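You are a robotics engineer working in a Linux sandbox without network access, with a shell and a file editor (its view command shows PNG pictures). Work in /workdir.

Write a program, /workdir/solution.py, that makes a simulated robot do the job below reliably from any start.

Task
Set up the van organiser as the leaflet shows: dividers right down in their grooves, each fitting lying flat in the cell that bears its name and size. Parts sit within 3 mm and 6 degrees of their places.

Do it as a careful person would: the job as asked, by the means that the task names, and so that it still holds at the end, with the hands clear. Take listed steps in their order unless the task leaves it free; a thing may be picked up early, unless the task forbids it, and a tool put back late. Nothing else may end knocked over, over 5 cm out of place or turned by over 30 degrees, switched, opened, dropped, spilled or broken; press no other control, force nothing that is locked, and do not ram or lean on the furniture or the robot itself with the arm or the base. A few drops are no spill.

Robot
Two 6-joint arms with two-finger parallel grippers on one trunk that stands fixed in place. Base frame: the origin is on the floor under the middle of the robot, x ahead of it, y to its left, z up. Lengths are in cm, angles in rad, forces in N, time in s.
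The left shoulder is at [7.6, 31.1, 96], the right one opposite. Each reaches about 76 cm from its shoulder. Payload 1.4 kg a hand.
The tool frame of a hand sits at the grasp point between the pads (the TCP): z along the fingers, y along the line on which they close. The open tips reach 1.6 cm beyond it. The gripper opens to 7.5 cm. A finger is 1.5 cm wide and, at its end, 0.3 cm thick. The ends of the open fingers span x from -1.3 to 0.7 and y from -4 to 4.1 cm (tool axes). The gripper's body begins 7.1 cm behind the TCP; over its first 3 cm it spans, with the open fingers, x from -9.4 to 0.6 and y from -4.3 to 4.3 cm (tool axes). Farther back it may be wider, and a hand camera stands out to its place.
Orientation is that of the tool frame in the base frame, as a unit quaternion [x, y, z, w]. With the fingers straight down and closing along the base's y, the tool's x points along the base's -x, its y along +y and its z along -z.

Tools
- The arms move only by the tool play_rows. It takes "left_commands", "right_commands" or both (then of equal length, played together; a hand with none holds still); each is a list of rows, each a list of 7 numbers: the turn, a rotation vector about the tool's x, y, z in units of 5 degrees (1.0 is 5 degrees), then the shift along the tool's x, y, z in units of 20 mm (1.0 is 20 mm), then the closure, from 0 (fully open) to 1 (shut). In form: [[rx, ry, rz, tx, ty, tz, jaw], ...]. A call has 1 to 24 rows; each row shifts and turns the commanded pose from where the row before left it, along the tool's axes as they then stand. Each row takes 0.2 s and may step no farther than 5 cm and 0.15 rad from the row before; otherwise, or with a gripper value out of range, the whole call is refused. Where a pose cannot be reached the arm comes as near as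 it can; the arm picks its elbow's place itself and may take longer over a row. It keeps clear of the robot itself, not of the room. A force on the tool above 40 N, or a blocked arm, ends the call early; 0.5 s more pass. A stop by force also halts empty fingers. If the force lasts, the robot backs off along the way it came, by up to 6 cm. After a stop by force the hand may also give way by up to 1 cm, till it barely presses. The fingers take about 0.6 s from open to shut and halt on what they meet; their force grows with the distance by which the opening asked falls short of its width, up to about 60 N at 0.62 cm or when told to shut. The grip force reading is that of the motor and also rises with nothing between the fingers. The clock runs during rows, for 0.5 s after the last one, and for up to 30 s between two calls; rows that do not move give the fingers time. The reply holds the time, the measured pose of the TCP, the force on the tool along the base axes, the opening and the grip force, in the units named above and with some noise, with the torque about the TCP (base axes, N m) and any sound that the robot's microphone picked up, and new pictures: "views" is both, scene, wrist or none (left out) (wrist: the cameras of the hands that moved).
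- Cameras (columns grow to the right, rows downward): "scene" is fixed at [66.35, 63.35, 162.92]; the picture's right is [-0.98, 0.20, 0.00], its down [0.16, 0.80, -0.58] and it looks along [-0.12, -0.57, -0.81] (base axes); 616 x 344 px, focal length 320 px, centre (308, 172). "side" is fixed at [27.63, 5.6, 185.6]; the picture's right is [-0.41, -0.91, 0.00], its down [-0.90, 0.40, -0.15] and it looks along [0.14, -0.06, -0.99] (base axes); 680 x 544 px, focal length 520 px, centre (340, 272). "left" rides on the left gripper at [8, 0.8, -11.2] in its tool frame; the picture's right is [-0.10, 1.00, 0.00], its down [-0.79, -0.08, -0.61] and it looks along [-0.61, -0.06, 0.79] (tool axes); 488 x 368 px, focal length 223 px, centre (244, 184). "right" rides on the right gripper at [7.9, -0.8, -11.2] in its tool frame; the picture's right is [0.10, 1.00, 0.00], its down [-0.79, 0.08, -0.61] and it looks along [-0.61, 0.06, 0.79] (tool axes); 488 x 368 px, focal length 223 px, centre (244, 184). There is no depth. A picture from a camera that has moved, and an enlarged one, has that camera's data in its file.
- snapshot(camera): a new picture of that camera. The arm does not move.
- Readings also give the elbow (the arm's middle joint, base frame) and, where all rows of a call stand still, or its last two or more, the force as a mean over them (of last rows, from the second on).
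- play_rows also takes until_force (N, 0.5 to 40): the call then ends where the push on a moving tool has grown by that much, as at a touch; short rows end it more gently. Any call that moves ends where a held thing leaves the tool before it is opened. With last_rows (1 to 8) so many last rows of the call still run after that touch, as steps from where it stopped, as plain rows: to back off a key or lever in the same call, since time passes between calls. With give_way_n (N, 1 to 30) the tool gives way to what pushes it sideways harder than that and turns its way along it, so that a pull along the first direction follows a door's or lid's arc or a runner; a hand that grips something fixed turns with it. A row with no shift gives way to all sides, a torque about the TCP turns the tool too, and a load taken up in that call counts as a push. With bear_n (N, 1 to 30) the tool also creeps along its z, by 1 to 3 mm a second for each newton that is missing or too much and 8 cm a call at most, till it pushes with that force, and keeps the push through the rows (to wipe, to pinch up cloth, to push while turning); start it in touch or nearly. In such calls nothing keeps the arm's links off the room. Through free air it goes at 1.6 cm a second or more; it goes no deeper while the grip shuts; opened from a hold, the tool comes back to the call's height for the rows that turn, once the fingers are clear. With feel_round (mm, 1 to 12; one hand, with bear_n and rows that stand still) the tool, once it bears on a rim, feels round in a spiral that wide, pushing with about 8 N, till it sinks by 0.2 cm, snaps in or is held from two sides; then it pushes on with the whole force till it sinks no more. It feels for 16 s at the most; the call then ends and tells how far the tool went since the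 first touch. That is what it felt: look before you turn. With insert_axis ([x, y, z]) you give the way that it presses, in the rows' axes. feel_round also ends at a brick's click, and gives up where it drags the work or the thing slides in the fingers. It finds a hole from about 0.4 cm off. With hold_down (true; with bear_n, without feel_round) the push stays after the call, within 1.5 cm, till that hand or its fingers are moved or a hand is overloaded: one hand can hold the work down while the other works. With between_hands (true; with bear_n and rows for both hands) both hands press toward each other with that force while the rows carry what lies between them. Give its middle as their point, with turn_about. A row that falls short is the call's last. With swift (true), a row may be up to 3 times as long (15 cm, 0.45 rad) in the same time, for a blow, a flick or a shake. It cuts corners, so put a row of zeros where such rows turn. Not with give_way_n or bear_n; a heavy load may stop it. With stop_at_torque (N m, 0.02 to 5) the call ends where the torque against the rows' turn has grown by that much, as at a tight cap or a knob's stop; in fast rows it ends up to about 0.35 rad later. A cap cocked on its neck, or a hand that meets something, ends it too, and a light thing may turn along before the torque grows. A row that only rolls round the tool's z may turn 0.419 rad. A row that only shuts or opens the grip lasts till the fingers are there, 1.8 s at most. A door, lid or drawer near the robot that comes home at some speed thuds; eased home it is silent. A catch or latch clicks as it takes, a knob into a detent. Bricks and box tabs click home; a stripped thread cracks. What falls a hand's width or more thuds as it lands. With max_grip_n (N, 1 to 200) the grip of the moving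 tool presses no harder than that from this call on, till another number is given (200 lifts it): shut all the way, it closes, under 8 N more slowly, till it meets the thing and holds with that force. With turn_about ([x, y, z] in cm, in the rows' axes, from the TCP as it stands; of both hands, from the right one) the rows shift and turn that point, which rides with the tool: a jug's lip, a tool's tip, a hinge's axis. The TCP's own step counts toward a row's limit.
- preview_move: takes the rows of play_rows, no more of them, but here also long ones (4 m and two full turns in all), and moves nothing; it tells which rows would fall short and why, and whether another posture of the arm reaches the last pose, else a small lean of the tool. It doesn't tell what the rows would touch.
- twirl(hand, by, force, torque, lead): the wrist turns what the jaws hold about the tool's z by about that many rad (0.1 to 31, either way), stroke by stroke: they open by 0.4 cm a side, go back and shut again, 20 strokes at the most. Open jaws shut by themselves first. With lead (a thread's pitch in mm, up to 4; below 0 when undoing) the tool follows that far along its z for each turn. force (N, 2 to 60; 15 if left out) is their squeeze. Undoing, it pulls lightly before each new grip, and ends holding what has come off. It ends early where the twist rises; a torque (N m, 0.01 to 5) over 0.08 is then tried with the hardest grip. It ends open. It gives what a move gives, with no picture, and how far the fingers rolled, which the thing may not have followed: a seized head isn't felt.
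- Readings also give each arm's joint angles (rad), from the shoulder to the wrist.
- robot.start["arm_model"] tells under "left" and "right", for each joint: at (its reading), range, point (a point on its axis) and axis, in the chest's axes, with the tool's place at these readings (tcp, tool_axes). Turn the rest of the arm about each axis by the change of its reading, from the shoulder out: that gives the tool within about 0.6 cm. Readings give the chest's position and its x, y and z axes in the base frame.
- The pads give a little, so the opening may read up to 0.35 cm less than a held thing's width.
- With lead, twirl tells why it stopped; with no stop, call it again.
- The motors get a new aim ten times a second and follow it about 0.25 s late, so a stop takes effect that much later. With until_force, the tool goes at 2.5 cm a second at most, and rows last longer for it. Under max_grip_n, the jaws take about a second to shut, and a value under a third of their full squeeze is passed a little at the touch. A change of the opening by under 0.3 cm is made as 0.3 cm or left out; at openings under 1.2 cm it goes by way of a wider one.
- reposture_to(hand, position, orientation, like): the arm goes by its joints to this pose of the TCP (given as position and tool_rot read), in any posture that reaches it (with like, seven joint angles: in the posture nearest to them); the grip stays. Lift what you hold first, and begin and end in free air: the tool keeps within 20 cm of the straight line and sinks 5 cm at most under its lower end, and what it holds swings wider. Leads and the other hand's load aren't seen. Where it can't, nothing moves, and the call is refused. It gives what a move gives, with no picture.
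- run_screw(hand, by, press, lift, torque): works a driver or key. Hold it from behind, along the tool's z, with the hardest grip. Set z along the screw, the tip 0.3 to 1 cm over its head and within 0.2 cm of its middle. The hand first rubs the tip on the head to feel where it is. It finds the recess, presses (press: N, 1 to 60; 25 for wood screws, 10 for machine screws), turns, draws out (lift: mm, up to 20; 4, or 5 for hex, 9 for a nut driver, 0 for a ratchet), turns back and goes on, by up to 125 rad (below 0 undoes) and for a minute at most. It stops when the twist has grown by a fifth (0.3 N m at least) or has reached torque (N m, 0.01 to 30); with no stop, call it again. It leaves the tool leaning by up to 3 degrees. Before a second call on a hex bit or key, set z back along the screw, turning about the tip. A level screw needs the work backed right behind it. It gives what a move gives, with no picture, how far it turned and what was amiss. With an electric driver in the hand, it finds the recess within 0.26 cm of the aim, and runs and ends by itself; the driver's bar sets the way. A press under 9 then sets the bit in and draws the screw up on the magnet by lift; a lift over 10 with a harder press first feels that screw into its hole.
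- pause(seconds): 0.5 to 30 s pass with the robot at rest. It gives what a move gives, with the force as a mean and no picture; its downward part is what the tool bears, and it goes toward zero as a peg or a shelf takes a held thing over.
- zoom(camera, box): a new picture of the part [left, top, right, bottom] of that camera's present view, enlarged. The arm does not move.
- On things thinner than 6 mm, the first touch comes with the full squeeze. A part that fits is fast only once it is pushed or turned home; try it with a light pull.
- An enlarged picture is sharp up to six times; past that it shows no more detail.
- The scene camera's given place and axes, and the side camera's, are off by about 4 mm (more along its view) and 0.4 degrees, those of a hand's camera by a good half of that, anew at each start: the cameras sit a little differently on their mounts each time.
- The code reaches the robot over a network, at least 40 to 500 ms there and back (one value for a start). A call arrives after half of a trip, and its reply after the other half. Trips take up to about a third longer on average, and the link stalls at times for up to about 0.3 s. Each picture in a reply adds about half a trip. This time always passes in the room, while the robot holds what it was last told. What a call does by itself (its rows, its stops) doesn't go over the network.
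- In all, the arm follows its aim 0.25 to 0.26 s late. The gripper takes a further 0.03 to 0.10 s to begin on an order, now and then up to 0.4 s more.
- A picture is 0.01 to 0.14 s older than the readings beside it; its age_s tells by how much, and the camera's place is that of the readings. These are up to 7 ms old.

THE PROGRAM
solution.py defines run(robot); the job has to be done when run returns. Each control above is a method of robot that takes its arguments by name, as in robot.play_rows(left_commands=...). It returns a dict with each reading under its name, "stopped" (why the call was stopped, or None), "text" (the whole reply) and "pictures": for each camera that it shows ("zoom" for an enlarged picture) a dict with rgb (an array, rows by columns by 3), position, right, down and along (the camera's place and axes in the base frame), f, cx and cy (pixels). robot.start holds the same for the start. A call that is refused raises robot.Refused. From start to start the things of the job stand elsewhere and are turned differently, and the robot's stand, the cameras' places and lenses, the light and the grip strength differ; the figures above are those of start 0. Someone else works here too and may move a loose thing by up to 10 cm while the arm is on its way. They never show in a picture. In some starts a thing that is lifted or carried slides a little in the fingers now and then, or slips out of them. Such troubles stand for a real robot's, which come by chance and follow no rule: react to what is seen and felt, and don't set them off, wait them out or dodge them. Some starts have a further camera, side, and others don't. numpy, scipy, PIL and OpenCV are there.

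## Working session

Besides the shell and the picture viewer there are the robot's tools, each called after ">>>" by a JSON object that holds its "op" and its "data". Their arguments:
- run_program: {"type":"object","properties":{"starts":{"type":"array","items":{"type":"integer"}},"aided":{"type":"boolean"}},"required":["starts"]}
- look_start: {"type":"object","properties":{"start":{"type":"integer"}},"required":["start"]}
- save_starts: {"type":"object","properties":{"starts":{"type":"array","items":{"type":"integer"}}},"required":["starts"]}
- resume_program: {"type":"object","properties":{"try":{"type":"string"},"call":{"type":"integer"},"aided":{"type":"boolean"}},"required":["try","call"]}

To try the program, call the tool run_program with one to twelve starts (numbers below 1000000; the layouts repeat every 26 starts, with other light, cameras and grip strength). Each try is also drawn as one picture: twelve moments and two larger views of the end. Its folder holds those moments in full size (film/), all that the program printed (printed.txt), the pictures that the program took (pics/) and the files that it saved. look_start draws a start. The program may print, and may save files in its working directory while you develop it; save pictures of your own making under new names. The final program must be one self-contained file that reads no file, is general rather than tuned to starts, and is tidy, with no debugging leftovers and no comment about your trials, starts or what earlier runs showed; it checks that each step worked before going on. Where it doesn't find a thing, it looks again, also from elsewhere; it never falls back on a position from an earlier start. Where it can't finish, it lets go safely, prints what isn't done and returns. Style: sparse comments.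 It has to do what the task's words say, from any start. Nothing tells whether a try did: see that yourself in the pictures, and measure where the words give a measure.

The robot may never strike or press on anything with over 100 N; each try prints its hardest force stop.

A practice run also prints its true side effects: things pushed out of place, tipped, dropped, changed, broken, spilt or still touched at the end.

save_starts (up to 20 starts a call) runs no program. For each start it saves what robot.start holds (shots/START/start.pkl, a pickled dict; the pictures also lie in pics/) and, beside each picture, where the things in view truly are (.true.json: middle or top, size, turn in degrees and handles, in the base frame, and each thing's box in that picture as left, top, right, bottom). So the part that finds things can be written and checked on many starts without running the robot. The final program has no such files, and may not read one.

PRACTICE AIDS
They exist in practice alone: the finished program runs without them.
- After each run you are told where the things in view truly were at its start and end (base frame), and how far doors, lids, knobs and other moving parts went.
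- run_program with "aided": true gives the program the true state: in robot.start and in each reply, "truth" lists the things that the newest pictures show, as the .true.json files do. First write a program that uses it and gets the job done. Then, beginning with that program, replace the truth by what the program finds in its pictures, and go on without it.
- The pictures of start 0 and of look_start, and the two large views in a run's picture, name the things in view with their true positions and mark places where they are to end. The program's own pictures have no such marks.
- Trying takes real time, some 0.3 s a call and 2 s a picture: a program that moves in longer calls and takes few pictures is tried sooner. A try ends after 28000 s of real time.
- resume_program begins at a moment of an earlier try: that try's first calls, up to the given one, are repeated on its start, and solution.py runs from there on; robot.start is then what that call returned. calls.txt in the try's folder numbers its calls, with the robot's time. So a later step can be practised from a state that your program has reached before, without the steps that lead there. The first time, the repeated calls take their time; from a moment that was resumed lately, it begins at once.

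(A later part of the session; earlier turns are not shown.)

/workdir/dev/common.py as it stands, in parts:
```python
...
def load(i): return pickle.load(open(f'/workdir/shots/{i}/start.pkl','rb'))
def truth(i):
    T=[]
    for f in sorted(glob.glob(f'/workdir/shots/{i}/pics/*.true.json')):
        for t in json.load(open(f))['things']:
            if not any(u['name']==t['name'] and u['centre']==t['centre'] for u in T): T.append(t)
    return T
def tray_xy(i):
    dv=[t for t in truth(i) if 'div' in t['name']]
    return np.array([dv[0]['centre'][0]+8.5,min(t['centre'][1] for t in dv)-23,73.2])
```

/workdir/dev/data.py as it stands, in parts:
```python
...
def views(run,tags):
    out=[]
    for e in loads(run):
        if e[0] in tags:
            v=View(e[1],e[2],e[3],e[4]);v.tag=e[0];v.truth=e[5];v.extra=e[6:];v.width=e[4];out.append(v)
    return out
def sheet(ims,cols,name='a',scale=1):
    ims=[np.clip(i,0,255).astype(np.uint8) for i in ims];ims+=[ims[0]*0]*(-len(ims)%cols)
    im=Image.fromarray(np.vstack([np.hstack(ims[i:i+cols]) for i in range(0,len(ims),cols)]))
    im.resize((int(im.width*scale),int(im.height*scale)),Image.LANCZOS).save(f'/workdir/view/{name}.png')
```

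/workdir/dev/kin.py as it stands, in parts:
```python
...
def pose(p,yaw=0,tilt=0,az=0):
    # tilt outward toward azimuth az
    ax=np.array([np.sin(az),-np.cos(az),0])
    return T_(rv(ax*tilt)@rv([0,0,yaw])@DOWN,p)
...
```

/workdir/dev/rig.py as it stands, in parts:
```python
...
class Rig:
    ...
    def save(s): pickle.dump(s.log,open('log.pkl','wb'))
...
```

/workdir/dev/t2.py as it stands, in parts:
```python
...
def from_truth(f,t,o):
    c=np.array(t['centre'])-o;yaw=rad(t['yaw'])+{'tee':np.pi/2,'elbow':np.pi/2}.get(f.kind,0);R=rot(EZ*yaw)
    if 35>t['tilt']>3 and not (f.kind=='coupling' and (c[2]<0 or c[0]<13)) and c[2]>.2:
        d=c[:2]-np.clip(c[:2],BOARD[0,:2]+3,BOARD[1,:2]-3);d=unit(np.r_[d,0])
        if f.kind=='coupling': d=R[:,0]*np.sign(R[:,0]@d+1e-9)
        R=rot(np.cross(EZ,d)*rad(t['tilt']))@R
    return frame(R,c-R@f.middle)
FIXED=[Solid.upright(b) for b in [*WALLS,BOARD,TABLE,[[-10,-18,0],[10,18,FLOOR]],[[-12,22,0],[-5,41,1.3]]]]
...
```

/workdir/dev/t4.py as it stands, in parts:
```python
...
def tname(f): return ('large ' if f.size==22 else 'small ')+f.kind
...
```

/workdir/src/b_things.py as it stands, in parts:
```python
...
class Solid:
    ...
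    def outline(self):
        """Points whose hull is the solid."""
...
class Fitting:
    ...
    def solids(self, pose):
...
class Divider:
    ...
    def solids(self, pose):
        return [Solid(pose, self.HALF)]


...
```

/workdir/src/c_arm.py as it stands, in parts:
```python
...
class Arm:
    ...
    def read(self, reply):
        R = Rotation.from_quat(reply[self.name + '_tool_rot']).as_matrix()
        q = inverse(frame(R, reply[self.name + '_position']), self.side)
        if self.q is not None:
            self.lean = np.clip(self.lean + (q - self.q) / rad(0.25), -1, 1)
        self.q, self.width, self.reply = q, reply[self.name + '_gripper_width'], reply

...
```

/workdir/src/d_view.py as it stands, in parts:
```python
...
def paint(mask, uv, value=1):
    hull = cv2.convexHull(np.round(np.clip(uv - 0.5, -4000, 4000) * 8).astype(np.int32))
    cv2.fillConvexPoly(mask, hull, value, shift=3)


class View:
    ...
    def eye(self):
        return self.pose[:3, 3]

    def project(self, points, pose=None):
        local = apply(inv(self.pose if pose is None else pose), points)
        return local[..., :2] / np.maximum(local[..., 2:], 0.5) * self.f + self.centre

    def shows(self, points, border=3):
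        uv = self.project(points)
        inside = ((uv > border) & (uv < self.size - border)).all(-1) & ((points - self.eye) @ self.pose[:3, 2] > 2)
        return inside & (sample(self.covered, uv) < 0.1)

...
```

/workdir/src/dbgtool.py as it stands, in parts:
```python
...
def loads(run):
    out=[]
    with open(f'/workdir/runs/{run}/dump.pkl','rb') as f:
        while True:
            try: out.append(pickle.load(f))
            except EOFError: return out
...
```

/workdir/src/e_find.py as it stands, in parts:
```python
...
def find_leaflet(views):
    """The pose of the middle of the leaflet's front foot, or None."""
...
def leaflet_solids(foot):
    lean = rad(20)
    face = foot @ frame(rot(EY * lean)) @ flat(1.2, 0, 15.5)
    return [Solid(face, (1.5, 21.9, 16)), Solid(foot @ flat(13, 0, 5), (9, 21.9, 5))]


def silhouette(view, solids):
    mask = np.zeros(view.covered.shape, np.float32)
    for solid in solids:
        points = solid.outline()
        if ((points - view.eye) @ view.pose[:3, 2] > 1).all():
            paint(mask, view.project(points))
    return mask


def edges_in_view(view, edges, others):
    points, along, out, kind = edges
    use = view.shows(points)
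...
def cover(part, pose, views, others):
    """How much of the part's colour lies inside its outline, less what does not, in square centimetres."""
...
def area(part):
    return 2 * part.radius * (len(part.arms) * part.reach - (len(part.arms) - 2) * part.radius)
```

```bash
cd /workdir; cat src/dbgtool.py dev/common.py dev/data.py dev/t4.py dev/t2.py solution.py; cat shots/0/pics/*scene.true.json 2>/dev/null | head -100; ls shots/0 shots/0/pics
```

```text
import pickle, numpy as np, builtins
from PIL import Image
np.set_printoptions(precision=2,suppress=True,linewidth=200)
_f=None
def dbg(*a):
    global _f
    if _f is None: _f=open('log.txt','a')
    print(*[round(float(x),3) if isinstance(x,(float,np.floating)) else x for x in a],file=_f,flush=True)
def dump(*a):
    with open('dump.pkl','ab') as f: pickle.dump(a,f)
def loads(run):
    out=[]
    with open(f'/workdir/runs/{run}/dump.pkl','rb') as f:
        while True:
            try: out.append(pickle.load(f))
            except EOFError: return out
builtins.dbg=dbg;builtins.dump=dump
import pickle, json, numpy as np, os, glob
from PIL import Image
def load(i): return pickle.load(open(f'/workdir/shots/{i}/start.pkl','rb'))
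def truth(i):
    T=[]
    for f in sorted(glob.glob(f'/workdir/shots/{i}/pics/*.true.json')):
        for t in json.load(open(f))['things']:
            if not any(u['name']==t['name'] and u['centre']==t['centre'] for u in T): T.append(t)
    return T
def tray_xy(i):
    dv=[t for t in truth(i) if 'div' in t['name']]
    return np.array([dv[0]['centre'][0]+8.5,min(t['centre'][1] for t in dv)-23,73.2])
import sys; sys.path[:0]=['/workdir/src','/workdir/dev']
from dbgtool import *
from d_view import *
from common import tray_xy
def views(run,tags):
    out=[]
    for e in loads(run):
        if e[0] in tags:
            v=View(e[1],e[2],e[3],e[4]);v.tag=e[0];v.truth=e[5];v.extra=e[6:];v.width=e[4];out.append(v)
    return out
def sheet(ims,cols,name='a',scale=1):
    ims=[np.clip(i,0,255).astype(np.uint8) for i in ims];ims+=[ims[0]*0]*(-len(ims)%cols)
    im=Image.fromarray(np.vstack([np.hstack(ims[i:i+cols]) for i in range(0,len(ims),cols)]))
    im.resize((int(im.width*scale),int(im.height*scale)),Image.LANCZOS).save(f'/workdir/view/{name}.png')
from data import *
from e_find import *
from t2 import FIXED
import time,builtins
F=[Fitting(k,s) for s in(22,15) for k in CELLS]
def tname(f): return ('large ' if f.size==22 else 'small ')+f.kind
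def err(f,P,t,o):
    c=apply(P,f.middle[None])[0]-(np.array(t['centre'])-o);per={'cross':90,'coupling':180}.get(f.kind,360)
    R=P[:3,:3]@rot(-EZ*np.pi/2*(f.kind in('tee','elbow')))
    y=(np.degrees(np.arctan2(R[1,0],R[0,0]))-t['yaw']+per/2)%per-per/2
    tilt=np.degrees(abs(np.arcsin(P[2,0])) if f.kind=='coupling' else np.arccos(P[2,2]))
    return np.r_[c*10,y,tilt-(t['tilt'] if t['tilt']<35 else tilt)]
def draw(v,f,P,others=()):
    im=v.rgb.copy();pts,uv,n,k=edges_in_view(v,f.edges(P,v.eye),others)
    for u,kk in zip(uv,k): cv2.circle(im,tuple(int(x) for x in (u-.5)*8),10,[(0,255,0),(255,0,255),(255,0,0)][int(kk)],-1,cv2.LINE_AA,3)
    return im
if __name__=='__main__':
  ims=[];res={}
  for s in map(int,sys.argv[1:]):
    run=f'011_start{s}';V=views(run,['survey']);t0=time.time();o=tray_xy(s);T=[e for e in loads(run) if e[0]=='origin'][0][2]
    foot=find_leaflet(V);others=FIXED+leaflet_solids(foot)
    got=find_fittings(F,V,others);print(s,'time',round(time.time()-t0),foot[:2,3]);res[s]={f.name:p for f,p in got.items()}
    for f in F:
        if f not in got: print('  MISSING',f.name);continue
        w='  %-12s %s'%(f.name,err(f,got[f],T[tname(f)],o).round(1))
        for v in views(run,['zoom']):
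            if v.extra[0]==f.name:
                P,sh=fit_part(f,got[f],[v],others,FINE,got[f],np.array([.3,.3,.3,.08,.08,.08]));w+='  %s %.2f'%(err(f,P,T[tname(f)],o).round(1),sh);ims.append(draw(v,f,P))
        print(w)
  sheet(ims,4,'a',.9)
import sys,time; sys.path[:0]=['/workdir/src','/workdir/dev']
from dbgtool import *
from d_view import *
from f_plan import *
from common import load,tray_xy,truth
def from_truth(f,t,o):
    c=np.array(t['centre'])-o;yaw=rad(t['yaw'])+{'tee':np.pi/2,'elbow':np.pi/2}.get(f.kind,0);R=rot(EZ*yaw)
    if 35>t['tilt']>3 and not (f.kind=='coupling' and (c[2]<0 or c[0]<13)) and c[2]>.2:
        d=c[:2]-np.clip(c[:2],BOARD[0,:2]+3,BOARD[1,:2]-3);d=unit(np.r_[d,0])
        if f.kind=='coupling': d=R[:,0]*np.sign(R[:,0]@d+1e-9)
        R=rot(np.cross(EZ,d)*rad(t['tilt']))@R
    return frame(R,c-R@f.middle)
FIXED=[Solid.upright(b) for b in [*WALLS,BOARD,TABLE,[[-10,-18,0],[10,18,FLOOR]],[[-12,22,0],[-5,41,1.3]]]]
if __name__=='__main__':
  class R: pass
  F={(k,s):Fitting(k,s) for s in(22,15) for k in CELLS};print([len(f.grasps.cost) for f in F.values()],len(hand_balls(3)))
  for st in map(int,sys.argv[1:]):
    r=R();r.start=load(st);o=tray_xy(st);arms=[Arm(r,h,inv(flat(*o))) for h in('left','right')];out=[];t0=time.time()
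    for (k,s),f in F.items(): f.pose=from_truth(f,[t for t in truth(st) if t['name']==('large ' if s==22 else 'small ')+k][0],o)
    D=[Divider(flat(-8.5,23+3.4*k,1.8)) for k in range(6)];parts=D+list(F.values());rng=np.random.default_rng(0)
    for d,t in zip(D,[groove(1,y) for y in FAR_GROOVES[::-1]]+[groove(-1,y) for y in NEAR_GROOVES[::-1]]): d.target=t
    for p in parts:
        sol=FIXED+[s for q in parts if q is not p for s in q.solids(q.pose)];w=p.name[:2]+p.name[-2:-1]+':'
        stages=(lambda:[groove(-1,y) for y in(9,6,0,-3,-9)]) if p in D else (lambda:free_places(p,sol,arms,rng))
        for n in range(4):
            m=plan_move(arms,p,p.target,sol,stages)
            if m.arm is None: w+='FAIL';break
            w+=m.arm.name[0].upper()+'%.0f'%m.cost;p.pose=m.place
            if m.final: break
        p.pose=p.target;out.append(w)
    print(st,o[:2].round(),' '.join(out),round(time.time()-t0),flush=True)
import sys; sys.path[:0]=['/workdir/src','/workdir/dev']
from dbgtool import *
from g_job import *
from t2 import from_truth
def rec(tag,v,*x): dump(tag,v.picture,v.pose,v.mount,v.width,v.truth,*x)
def run(robot):
    b=Bench(robot);T={t['name']:t for t in robot.start['truth']}
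    for a in b.arms:
        a.closure=1.;b.calibrate(a)
        for v in b.sweep(a): rec('survey',v);T.update({t['name']:t for t in v.truth})
    o=inv(b.arms[0].model.base0)[:3,3];o=np.array([round((o[0]-1.3)/5)*5+1.3,round((o[1]-2)/5)*5+2,73.2]);dump('origin',o,T)
    b.unseen=[Solid.upright([[-22, -56, 0], [24, 50, 2]]),Solid.upright([[-14,22,0],[-3,41,3.6]])];b.leaflet=[Solid.upright([[20, -30, 0], [45, 30, 30]])]
    for f in sorted(b.fittings,key=lambda f:T[('large ' if f.size==22 else 'small ')+f.kind]['centre'][1]):
        t=T[('large ' if f.size==22 else 'small ')+f.kind];c=np.array(t['centre'])-o
        a=b.arms[int(c[1]<0)];b.use(a);a.closure=0.;eyes=[]
        for d in (22,19):
            q=viewpoint(a,c,d,b.solids(),eyes)
            if q is None: dbg('no view',f.name);continue
            b.travel(a,q);v=b.look(a);eyes.append(v.eye);rec('close',v,f.name)
            if d==22: rec('zoom',b.enlarge(a,v,c,6.5),f.name)
{"time_s": 0.0, "things": [{"name": "large cross", "centre": [44.8, -18.5, 74.5], "size": [8.2, 8.2, 2.6], "yaw": -83.0, "tilt": 0, "foot_top_z": [73.2, 75.8], "box": [310, 118, 332, 137]}, {"name": "yellow divider", "centre": [47.8, 47.0, 75.0], "size": [0.2, 9.7, 3.6], "yaw": -90.0, "tilt": 0, "foot_top_z": [73.2, 76.8], "box": [348, 302, 386, 314]}, {"name": "large tee", "centre": [37.6, -6.0, 73.9], "size": [7.8, 5.2, 2.6], "yaw": 107.0, "tilt": 18, "foot_top_z": [71.5, 76.4], "box": [337, 141, 356, 161]}, {"name": "yellow divider", "centre": [47.8, 43.6, 75.0], "size": [0.2, 9.7, 3.6], "yaw": -90.0, "tilt": 0, "foot_top_z": [73.2, 76.8], "box": [345, 289, 382, 301]}, {"name": "large elbow", "centre": [61.7, 40.9, 74.5], "size": [5.1, 5.1, 2.6], "yaw": 61.0, "tilt": 2, "foot_top_z": [73.2, 75.9], "box": [298, 286, 321, 306]}, {"name": "yellow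 divider", "centre": [47.8, 40.2, 75.0], "size": [0.2, 9.7, 3.6], "yaw": -90.0, "tilt": 0, "foot_top_z": [73.2, 76.8], "box": [342, 276, 378, 288]}, {"name": "large coupling", "centre": [43.1, -33.8, 74.5], "size": [5.9, 2.6, 2.6], "yaw": 42.0, "tilt": 0, "foot_top_z": [73.2, 75.8], "box": [310, 93, 324, 106]}, {"name": "small coupling", "centre": [71.6, 39.1, 73.9], "size": [5.6, 1.9, 1.9], "yaw": 28.0, "tilt": 24, "foot_top_z": [71.9, 76.0], "box": [262, 288, 281, 308]}, {"name": "yellow divider", "centre": [47.8, 36.8, 75.0], "size": [0.2, 9.7, 3.6], "yaw": -90.0, "tilt": 0, "foot_top_z": [73.2, 76.8], "box": [338, 264, 374, 276]}, {"name": "small elbow", "centre": [64.7, -16.6, 74.2], "size": [4.7, 4.7, 1.9], "yaw": -55.0, "tilt": 0, "foot_top_z": [73.2, 75.1], "box": [266, 132, 277, 145]}, {"name": "yellow divider", "centre": [47.8, 33.4, 75.0], "size": [0.2, 9.7, 3.6], "yaw": -90.0, "tilt": 0, "foot_top_z": [73.2, 76.8], "box": [335, 252, 370, 264]}, {"name": "small tee", "centre": [69.7, -27.6, 74.2], "size": [7.5, 4.7, 1.9], "yaw": 65.0, "tilt": 1, "foot_top_z": [73.1, 75.2], "box": [244, 112, 259, 128]}, {"name": "yellow divider", "centre": [47.8, 30.0, 75.0], "size": [0.2, 9.7, 3.6], "yaw": -90.0, "tilt": 0, "foot_top_z": [73.2, 76.8], "box": [332, 241, 366, 253]}, {"name": "small cross", "centre": [55.3, -18.5, 74.2], "size": [7.9, 7.9, 1.9], "yaw": -85.0, "tilt": 0, "foot_top_z": [73.2, 75.1], "box": [284, 123, 305, 141]}]}shots/0:
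pics
start.pkl

shots/0/pics:
000_left.json
000_left.png
000_left.true.json
000_right.json
000_right.png
000_right.true.json
000_scene.json
000_scene.png
000_scene.true.json
000_side.json
000_side.png
000_side.true.json
```

View /workdir/start0/pics/000_side.png

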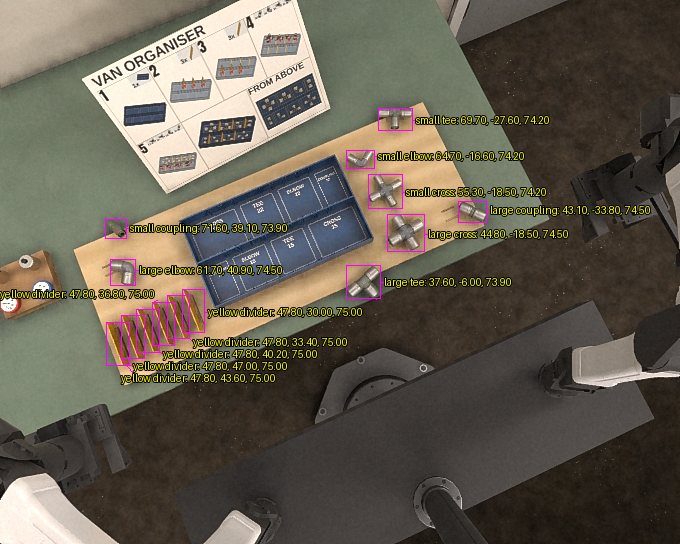

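View /workdir/start0/pics/000_scene.png

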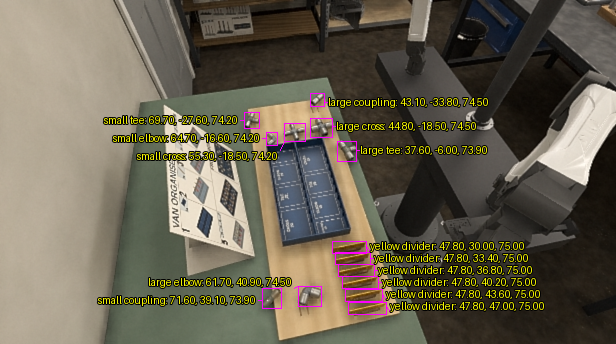

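```bash
cd /workdir/dev; cat > t5.py <<'E'
from data import *
from e_find import *
from t2 import FIXED
ims=[]
for s in map(int,sys.argv[1:]):
    run=f'011_start{s}';V=views(run,['survey'])
    foot=find_leaflet(V);L=leaflet_solids(foot);print(s,foot[:3,3],len(V))
    for v in V:
        m=silhouette(v,L);im=v.rgb.copy();im[...,0]+=60*m;im[...,2]+=80*(v.grey>0.2);ims.append(im)
sheet(ims,4,'a',.8)
E
python3 t5.py 0
```

```text
0 [20.5 -1.5 -1.2] 12
```

View /workdir/view/a.png

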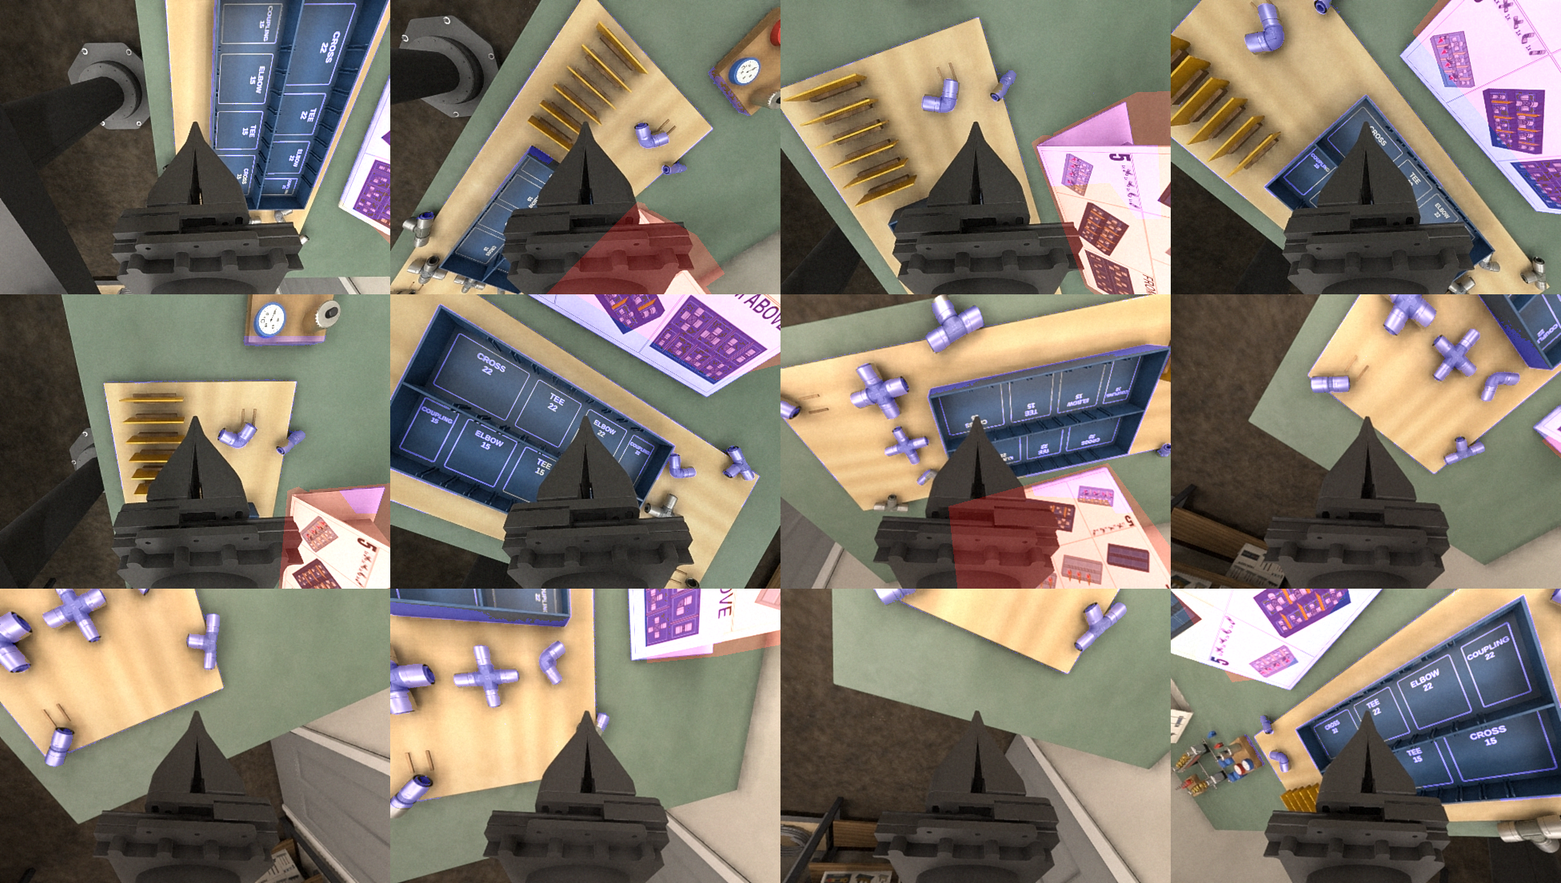

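```bash
cd /workdir/dev; python3 - <<'E'
import re
p='/workdir/src/e_find.py';s=open(p).read()
s=s.replace('''        points = solid.outline()
        if ((points - view.eye) @ view.pose[:3, 2] > 1).all():
            paint(mask, view.project(points))
''','''        points = solid.outline()
        depth = (points - view.eye) @ view.pose[:3, 2] - 3
        front, back = points[depth > 0], points[depth <= 0]
        share = depth[depth > 0, None] / (depth[depth > 0, None] - depth[depth <= 0])
        if len(front):
            cut = front[:, None] + share[..., None] * (back - front[:, None])
            paint(mask, view.project(np.r_[front, cut.reshape(-1, 3)]))
''')
open(p,'w').write(s)
E
rm -f log.txt; python3 t4.py 0 2 4 9 12 25; cat log.txt | head -40
```

```text
0 time 12 [20.5 -1.5]
  cross 22     [-1.8  0.8  2.1 -3.2  3.5]  [ 0.  -0.5 -0.5  0.2  2.5] 0.66
  tee 22       [ -0.5  -0.3  -2.9   0.  -17.5]  [ -0.1   0.1  -0.5   0.1 -12.6] 0.53
  elbow 22     [-156.1 -605.2   -0.  -146.    -0.4]  [-156.1 -605.2   -0.  -146.    -0.4] 0.00
  coupling 22  [-4.1 -4.6 -5.  -3.   5.3]  [-2.5 -1.8 -3.7 -0.   2.2] 0.74
  cross 15     [ 0.7 -0.1 -1.4 -1.5  3.1]  [ 0.  -0.  -3.6 -0.1  1.6] 0.78
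  tee 15       [ 3.6 -2.  -1.7  2.9  7.2]  [ 4.8 -2.9 -2.5  0.3 -0.5] 0.73
  elbow 15     [-30.8 578.2   6.3 115.3   8.3]  [-30.8 578.2   6.3 115.3   8.3] 0.00
  coupling 15  [  -0.  -665.3    0.2   38.1  -22.9]  [  -0.  -665.3    0.2   38.1  -22.9] 0.00
2 time 12 [17. -3.]
  cross 22     [-2.4 -0.9 -1.2 -0.4  2.1]  [-0.1 -0.4 -1.6 -0.5  1.8] 0.68
  tee 22       [  2.2 157.8   2.5 -19.  -14.7]  [  2.2 157.8   2.5 -19.  -14.7] 0.00
  elbow 22     [-261.9 -559.8    0.8 -150.2    4.9]  [-261.9 -559.8    0.8 -150.2    4.9] 0.00
  coupling 22  [168.1 925.8 -15.1 -81.6 -19.8]  [168.1 925.8 -15.1 -81.6 -19.8] 0.00
  cross 15     [ 0.2 -0.7  0.   0.   2.2]  [ 0.  -0.3 -3.2 -0.1  1.5] 0.77
  tee 15       [-271.2 -194.1   -8.7  112.1    2.3]  [-271.2 -194.1   -8.7  112.1    2.3] 0.00
  elbow 15     [  1.7  -2.3  -2.2  -3.4 -11.4]  [  1.3  -1.2  -3.4  -2.8 -10.8] 0.32
  coupling 15  [-258.2 -823.5    5.    -0.7    0. ]  [-258.2 -823.5    5.    -0.7    0. ] 0.00
4 time 11 [20.   -8.25]
  cross 22     [-1.3 -2.9 -0.5 -0.4  1.3]  [-0.2 -0.5 -1.6  0.2  1.4] 0.65
  tee 22       [-0.8 -4.3 -0.9  1.1  2.6]  [-0.9 -1.8 -3.5  0.3  2.4] 0.75
  elbow 22     [ 2.1  1.5 -0.2 -2.8  3.5]  [ 0.4  1.5 -2.2 -0.1  2.4] 0.68
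  coupling 22  [-1.5 -4.1  0.4  0.4  5.1]  [-1.8 -1.9 -1.3  0.9  3. ] 0.62
  cross 15     [  35.8 -208.7    8.9   21.1  -12.6]  [  35.8 -208.7    8.9   21.1  -12.6] 0.00
  tee 15       [-285.1  260.9  -12.3 -144.9    2.6]  [-285.1  260.9  -12.3 -144.9    2.6] 0.00
  elbow 15     [ 2.6 -2.5 -4.  -3.5 -5.6]  [ 2.4 -3.3 -4.5 -0.4 -3.8] 0.58
  coupling 15  [ -14.1 -699.6   -2.1   63.5    0. ]  [ -14.1 -699.6   -2.1   63.5    0. ] 0.00
9 time 10 [17.   0.5]
  cross 22     [-1.4 -1.9 -0.2 -0.2  3.2]  [ 0.3  0.  -2.4  0.3  3.3] 0.66
  tee 22       [-0.1 -3.9  1.3 -0.8  4.8]  [-2.2 -1.1 -3.1 -0.4  2.5] 0.72
  elbow 22     [ 3.   0.8 -1.3 -0.3  5.9]  [ 0.8  1.  -3.4  0.1  5.5] 0.79
  coupling 22  [ -4.4  -3.4  -3.4  -4.2 -16.5]  [-3.6 -1.  -4.   0.  -7.7] 0.61
  cross 15     [ 0.2 -3.6  0.8 -0.3  4.5]  [ 0.5 -1.9 -3.  -0.3  0.9] 0.82
  tee 15       [-131.1  -89.5   12.9 -100.6    3.9]  [-131.1  -89.5   12.9 -100.6    3.9] 0.00
  elbow 15     [111.1   2.3 -12.   25.8   0.9]  [111.6   2.2 -11.8  26.2   1.8] 0.78
  coupling 15  [ -3.7 148.1 -15.    2.1  10.7]  [ -3.7 148.1 -15.    2.1  10.7] 0.00
12 time 10 [18.75  5.75]
  cross 22     [ -0.7  -1.6  -5.8  -5.7 -10.8]  [ -0.4   0.5  -4.8  -3.1 -10.1] 0.46
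  tee 22       [-161.6  202.1   -7.7 -152.8    2.1]  [-161.6  202.1   -7.7 -152.8    2.1] 0.00
  elbow 22     [ -64.2 -692.6    1.4 -156.9    3. ]  [ -64.2 -692.6    1.4 -156.9    3. ] 0.00
  coupling 22  [232.4 904.2 -11.8  66.8   1.3]  [232.4 904.2 -11.8  66.8   1.3] 0.00
  cross 15     [ 0.2 -1.1 -0.4  0.5  1.9]  [ 0.2 -0.3 -3.2 -0.5  0.2] 0.86
  tee 15       [ 1.1 -1.4 -0.4  1.8  1.9]  [ 1.1 -0.5 -3.3  0.5  2.4] 0.84
  elbow 15     [ -21.2  543.6    4.9 -127.6    4.2]  [ -21.2  543.6    4.9 -127.6    4.2] 0.00
  coupling 15  [-312.2 -749.6   15.6   13.4    0. ]  [-312.2 -749.6   15.6   13.4    0. ] 0.00
25 time 12 [20.   1.5]
  cross 22     [-1.9 -1.9 -1.6 -1.   2.8]  [-0.5 -0.4 -1.5 -0.6  2.5] 0.60
  tee 22       [-255.3   81.3    0.4  -79.     5.5]  [-255.3   81.3    0.4  -79.     5.5] 0.00
  elbow 22     [ 2.8  2.6 -4.5 -0.7 -1.7]  [ 2.4  2.7 -3.  -2.3 -0.9] 0.45
  coupling 22  [-2.7 -3.8 -1.5  2.5  0. ]  [-0.9 -2.4 -0.4 -0.1  0. ] 0.62
  cross 15     [-131.6  -65.5    6.5  -15.2    1.1]  [-131.6  -65.5    6.5  -15.2    1.1] 0.00
  tee 15       [  12.  -169.5    3.2  164.5   12.7]  [  12.  -169.5    3.2  164.5   12.7] 0.00
  elbow 15     [ 3.  -1.3 -0.7 -0.5  2.3]
  coupling 15  [ -94.9 -622.3   -0.3  -83.6    0.6]  [ -94.9 -622.3   -0.3  -83.6    0.6] 0.00
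leaflet 101.499 20.5 -1.5 5.0
spots [[-11.7 -25.4  20.3  17.8  11.8  10.6  19.9  15.5  12.8  10.9]
 [ -0.9 -25.5  12.1  11.4   8.4   8.6  20.   15.9  10.7  10.1]
 [-17.5 -12.7  19.   26.9  18.5  14.3  16.5  20.9  14.5  10.5]
 [ 15.  -35.5  -9.   11.3  10.2  10.1  11.   16.7  12.3   9.7]
 [-13.5 -41.2  -9.   -9.    8.1  12.7  -9.   -9.    8.6  10.8]
 [  5.8  32.2  -9.   -9.   14.    8.4  -9.    7.8  14.6   9. ]
 [  6.8 -23.5  -9.   -9.    6.6   7.5  -9.   -9.    9.7   7.5]
 [-11.6 -25.5  17.1  15.5  13.6  10.2  15.8  13.1  11.5   9. ]
 [ 16.2  32.2  -9.   -9.   -9.    0.7  -9.   -9.   -9.    5. ]
 [ 11.2  51.   -9.    0.   -9.    9.4  -9.    0.    0.    8.4]
 [ 15.3 -35.4   4.2  11.6  10.6   9.8  12.5  17.   12.2   9.7]]
leaflet 97.031 17.0 -3.0 0.0
spots [[-16.2 -26.5  30.1  23.5  17.1  15.   25.4  19.1  13.4   9.9]
 [ -1.  -25.6  14.5  14.2  11.4   9.9  22.   17.4  11.9  10.6]
 [-17.2 -41.8  16.   24.   13.5  14.6  15.1  18.8  12.5  10.4]
 [  8.2 -23.8  -9.    7.6   6.7   8.5   7.3  14.5  10.2   9.2]
 [ 11.2  28.5  -9.   -9.   11.2   8.   -9.    7.9  10.5   8.9]
 [ 17.2 -31.8  -9.   -9.    7.9   8.8  -9.   -9.   11.4   7.9]
 [ -8.2 -43.2  -9.   -9.    8.3  11.8  -9.   -9.    8.1   9.8]
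 [ 17.5  38.2  -9.   -9.   -9.    5.3  -9.   -9.    2.8   7.2]
 [-16.2 -26.4  31.3  25.5  17.5  15.1  27.   19.8  13.7  11.3]
 [  8.8  51.   -9.    0.    7.1  12.   -9.   14.5   7.9   9.3]
 [-18.8 -27.1  14.9  25.5  15.7  14.6  13.4  17.8  11.9   9.9]]
leaflet 107.425 20.0 -8.25 -1.0
spots [[-14.5 -30.3  30.3  23.2  16.7  15.   26.1  19.1  13.3  10.3]
 [ -0.8 -41.1  16.   23.8  16.1  14.2  15.6  19.9  13.2  10.7]
 [-18.4  -9.5  18.9  16.5  11.9  11.   21.5  18.2  13.7  10.5]
 [  8.  -36.8  -9.    9.6   8.8   8.9  10.   16.6  11.7  10.3]
 [ 13.5  26.2  -9.   -9.   13.5  10.3  -9.    9.8  12.6   9.2]
 [-10.2 -42.   -9.   -9.    8.2  13.9  -9.   -9.    8.   11.1]
 [ 15.  -36.2  -9.   -9.    6.7   5.9  -9.    6.8  10.7   6.7]
 [ 10.5  50.8  -9.   15.7  11.1  11.7  -9.   14.6   8.1   8.6]
 [ 13.5  51.   -9.    0.    0.   11.6  -9.   13.8   9.2   8.7]
 [ 11.2  34.8  -9.   -9.   -9.   -9.   -9.   -9.   -9.    3.5]
 [-14.5 -30.3  28.1  21.9  15.7  14.7  25.6  18.6  13.3  10.8]]
leaflet 100.814 17.0 0.5 1.0
spots [[-13.1 -26.4  30.4  24.2  17.2  14.9  26.4  19.6  13.1  10.8]
 [  4.6 -39.1  14.6  12.5  10.   11.   20.9  17.   11.8   9.5]
 [ -5.8 -37.   -9.   19.2  14.2  12.8  13.   19.1  12.   10.8]
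```

```bash
cd /workdir/dev; cat > t6.py <<'E'
from data import *
from e_find import *
from t2 import FIXED,from_truth
from t4 import F,tname
s=int(sys.argv[1]);run=f'011_start{s}';V=views(run,['survey']);o=tray_xy(s);T=[e for e in loads(run) if e[0]=='origin'][0][2]
foot=find_leaflet(V);others=FIXED+leaflet_solids(foot);standing = [s for s in others if s.bounds[1, 2] > FLOOR + 0.05]
ims=[]
for f in F:
    P=from_truth(f,T[tname(f)],o);c=P[:3,3]
    near = sorted(V, key=lambda v: norm(v.eye[:2] - c[:2]));near = [v for v in near if v.shows(c[None], 10)[0]][:4]
    print(f.name,round(area(f),1),[round(cover(f,P,[v],standing),1) for v in near],round(cover(f,P,near,standing),1))
    for k in range(4):
        if k>=len(near): ims+=[np.zeros((180,180,3))]*2;continue
        v=near[k];u=v.project(c[None])[0];M=np.float32([[2,0,90-2*u[0]],[0,2,90-2*u[1]]])
        m=cv2.warpAffine(silhouette(v,f.solids(P)),M,(180,180));e=cv2.morphologyEx(np.float32(m>.5),cv2.MORPH_GRADIENT,np.ones((2,2)))>0
        a=cv2.warpAffine(v.rgb,M,(180,180));g=cv2.warpAffine(np.dstack([v.grey*127+128]*3),M,(180,180));g[e]=(255,0,0);ims+=[a,g]
sheet(ims,8,'a',1)
E
python3 t6.py 0
```

```text
cross 22 36.1 [np.float64(14.0), np.float64(27.8)] 20.0
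tee 22 27.4 [np.float64(25.7)] 25.7
elbow 22 20.0 [np.float64(14.3), np.float64(13.4), np.float64(15.5), np.float64(13.2)] 14.5
coupling 22 15.5 [np.float64(11.2), np.float64(9.4), np.float64(7.2)] 10.5
cross 15 27.2 [np.float64(19.6), np.float64(16.9), np.float64(19.1), np.float64(19.4)] 19.2
tee 15 20.0 [np.float64(15.0), np.float64(13.2), np.float64(12.4), np.float64(10.1)] 14.7
elbow 15 14.6 [np.float64(10.4), np.float64(7.4), np.float64(10.2)] 10.1
coupling 15 10.9 [np.float64(4.6), np.float64(4.8), np.float64(4.6), np.float64(3.3)] 4.9
```

View /workdir/view/a.png

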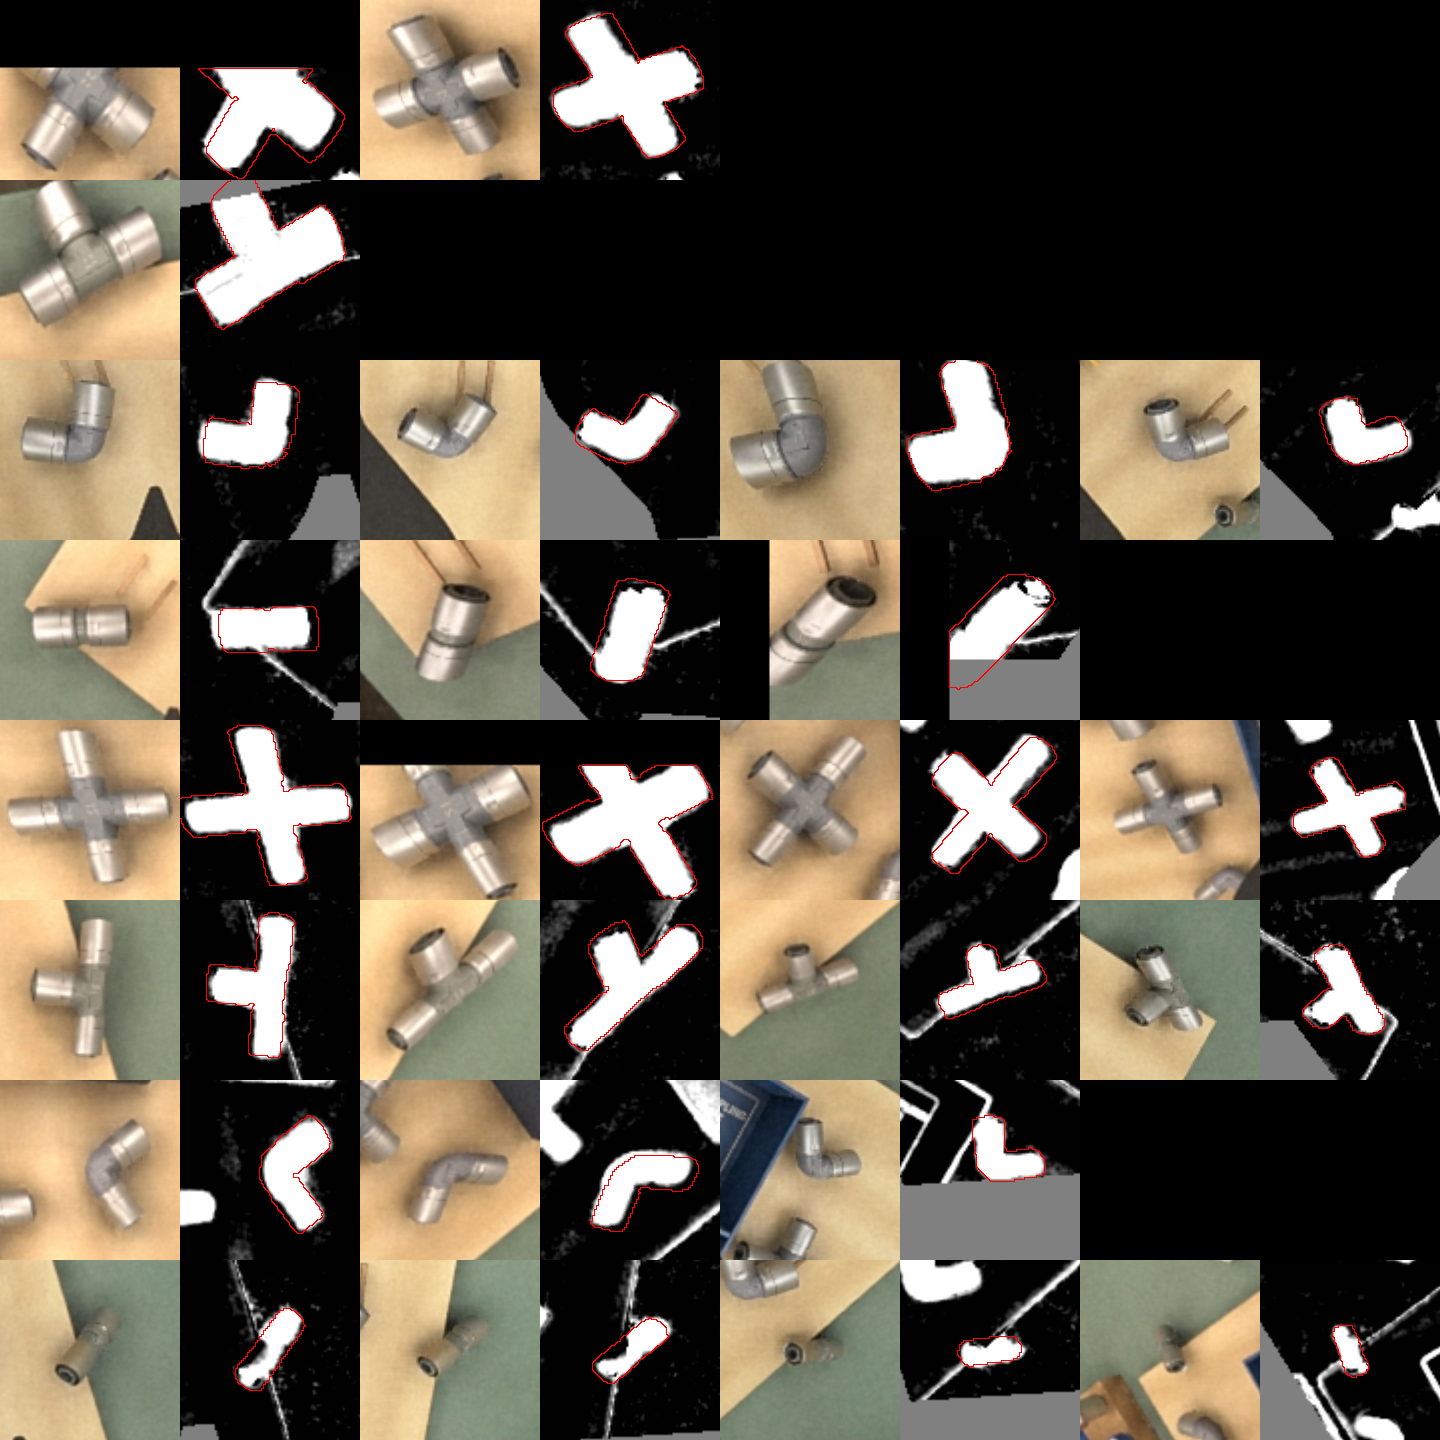

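```bash
cd /workdir/dev; cat > /tmp/q.py <<'E'
import sys; sys.path.insert(0,'/workdir/dev')
from common import *
A=[]
for s in range(26):
    o=tray_xy(s)
    for t in truth(s):
        if 'div' not in t['name']: A.append(np.r_[np.array(t['centre'])-o,t['tilt'] if t['tilt']<40 else 0,s]); 
    if s==0: print({t['name'] for t in truth(s)})
A=np.array(A);print(A.min(0),A.max(0),len(A));print(np.percentile(A[:,:4],[2,10,50,90,98],axis=0).round(1))
import matplotlib
E
python3 /tmp/q.py 2>&1 | head -20; python3 - <<'E'
import sys; sys.path.insert(0,'/workdir/dev')
from common import *
ims=[]
for s in (1,3,6,8,14,17,20,23):
    p=load(s)['pictures'];im=p['side' if 'side' in p else 'scene']['rgb'];ims.append(np.array(Image.fromarray(im).resize((480,384))))
Image.fromarray(np.vstack([np.hstack(ims[:4]),np.hstack(ims[4:])])).save('/workdir/view/b.png')
E
```

```text
{'small elbow', 'large cross', 'large coupling', 'yellow divider', 'small tee', 'small coupling', 'large elbow', 'small cross', 'large tee'}
[-19.6 -51.8  -0.2   0.    0. ] [21.  57.6  2.  29.  25. ] 255
[[-18.  -44.1  -0.2   0. ]
 [-15.8 -40.5   0.    0. ]
 [  2.6 -25.5   1.    0. ]
 [ 15.9  35.3   1.3  15.2]
 [ 19.   57.6   2.   22. ]]
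Traceback (most recent call last):
  File "/tmp/q.py", line 10, in <module>
    import matplotlib
ModuleNotFoundError: No module named 'matplotlib'
```

View /workdir/view/b.png

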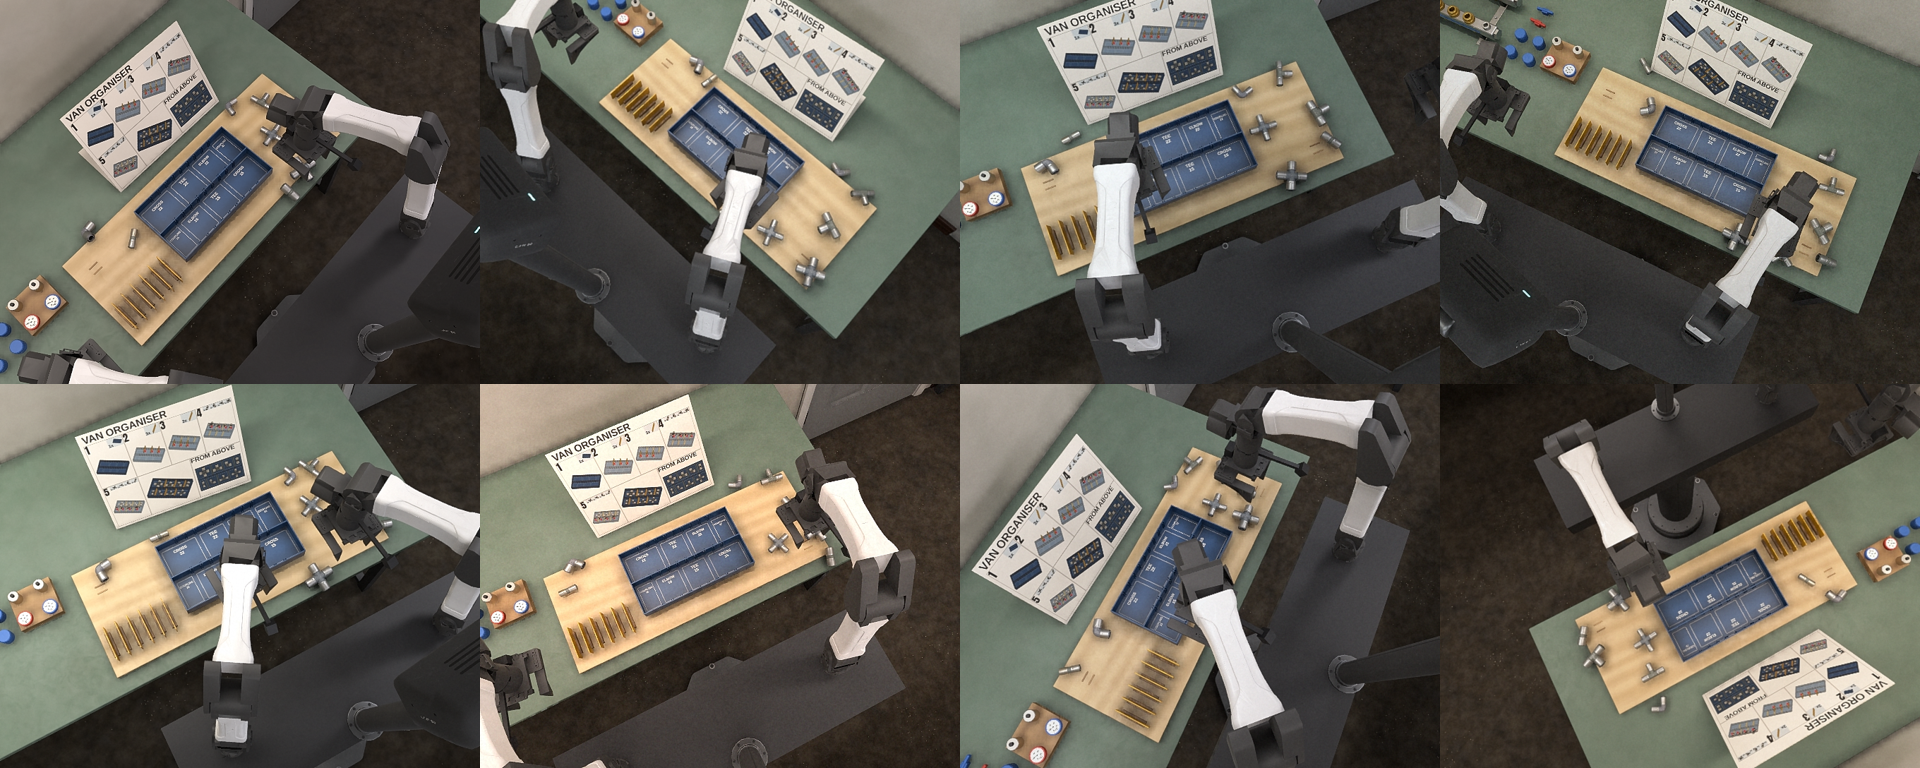

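```bash
cd /workdir/dev; python3 - <<'E'
from common import *
for s in range(26):
    o=tray_xy(s)
    for t in truth(s):
        c=np.array(t['centre'])-o
        if 'div' not in t['name'] and (c[1]>39 or c[1]<-45 or c[0]>18.5): print(s,t['name'],c.round(1),t['size'],t['tilt'])
E
```

```text
1 blue thermometer [ 8.5 50.4  1.1] [4.0, 4.0, 3.4] 0
1 red thermometer [ 8.5 57.6  1.1] [4.0, 4.0, 3.4] 0
3 blue thermometer [ 8.5 50.4  1.1] [4.0, 4.0, 3.4] 0
3 red thermometer [ 8.5 57.6  1.1] [4.0, 4.0, 3.4] 0
7 blue thermometer [ 8.5 50.4  1.1] [4.0, 4.0, 3.4] 0
7 red thermometer [ 8.5 57.6  1.1] [4.0, 4.0, 3.4] 0
8 small coupling [21.  30.5 -0.2] [5.6, 1.9, 1.9] 68
8 blue thermometer [ 8.5 50.4  1.1] [4.0, 4.0, 3.4] 0
8 red thermometer [ 8.5 57.6  1.1] [4.0, 4.0, 3.4] 0
9 small tee [ 19.  -30.2  -0.2] [7.5, 4.7, 1.9] 0
9 blue thermometer [ 8.5 50.4  1.1] [4.0, 4.0, 3.4] 0
10 blue thermometer [ 8.5 50.4  1.1] [4.0, 4.0, 3.4] 0
10 red thermometer [ 8.5 57.6  1.1] [4.0, 4.0, 3.4] 0
12 small coupling [18.7 33.7 -0.2] [5.6, 1.9, 1.9] 158
16 large coupling [-12.9 -51.8   0.1] [5.9, 2.6, 2.6] 49
16 small coupling [19.2 35.2 -0.2] [5.6, 1.9, 1.9] 161
16 small tee [ 19.2 -36.3  -0.2] [7.5, 4.7, 1.9] 0
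17 blue thermometer [ 8.5 50.4  1.1] [4.0, 4.0, 3.4] 0
17 red thermometer [ 8.5 57.6  1.1] [4.0, 4.0, 3.4] 0
18 blue thermometer [ 8.5 50.4  1.1] [4.0, 4.0, 3.4] 0
19 large tee [ -3.4 -46.    0.1] [7.8, 5.2, 2.6] 0
22 small tee [ 19.3 -32.3  -0.2] [7.5, 4.7, 1.9] 0
24 small coupling [18.8 28.2 -0.2] [5.6, 1.9, 1.9] 0
24 small elbow [ 18.7 -32.5  -0.2] [4.7, 4.7, 1.9] 0
24 red thermometer [ 8.5 57.6  1.1] [4.0, 4.0, 3.4] 0
24 blue thermometer [ 8.5 50.4  1.1] [4.0, 4.0, 3.4] 0
25 large coupling [-14.2 -47.9   0.1] [5.9, 2.6, 2.6] 172
25 small elbow [ 19.5 -26.7  -0.2] [4.7, 4.7, 1.9] 0
25 blue thermometer [ 8.5 50.4  1.1] [4.0, 4.0, 3.4] 0
25 red thermometer [ 8.5 57.6  1.1] [4.0, 4.0, 3.4] 0
```

```bash
cd /workdir/dev; python3 - <<'E'
from data import *
L=loads('010_start6');print([(e[1],e[2]) for e in L if e[0]=='view'])
V=[e for e in L if e[0]=='view']
ims=[e[3]['rgb'] for e in V][-12:]
sheet(ims,4,'a',1)
E
```

```text
[(None, 'left'), (None, 'left'), (None, 'left'), (None, 'left'), (None, 'left'), (None, 'left'), ('pre0', 'left'), ('at0', 'left'), ('up0', 'left'), ('over0', 'left'), (None, 'left'), ('in0_3', 'left'), ('in0_0', 'left'), ('rel0', 'left'), ('out0', 'left'), ('pre1', 'left'), ('at1', 'left'), ('up1', 'left'), ('over1', 'left'), (None, 'left'), ('in1_3', 'left'), ('rel1', 'left'), ('out1', 'left'), ('pre2', 'left'), ('at2', 'left'), ('up2', 'left'), ('over2', 'left'), (None, 'left'), ('in2_3', 'left'), ('in2_0', 'left'), ('rel2', 'left'), ('out2', 'left')]
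```

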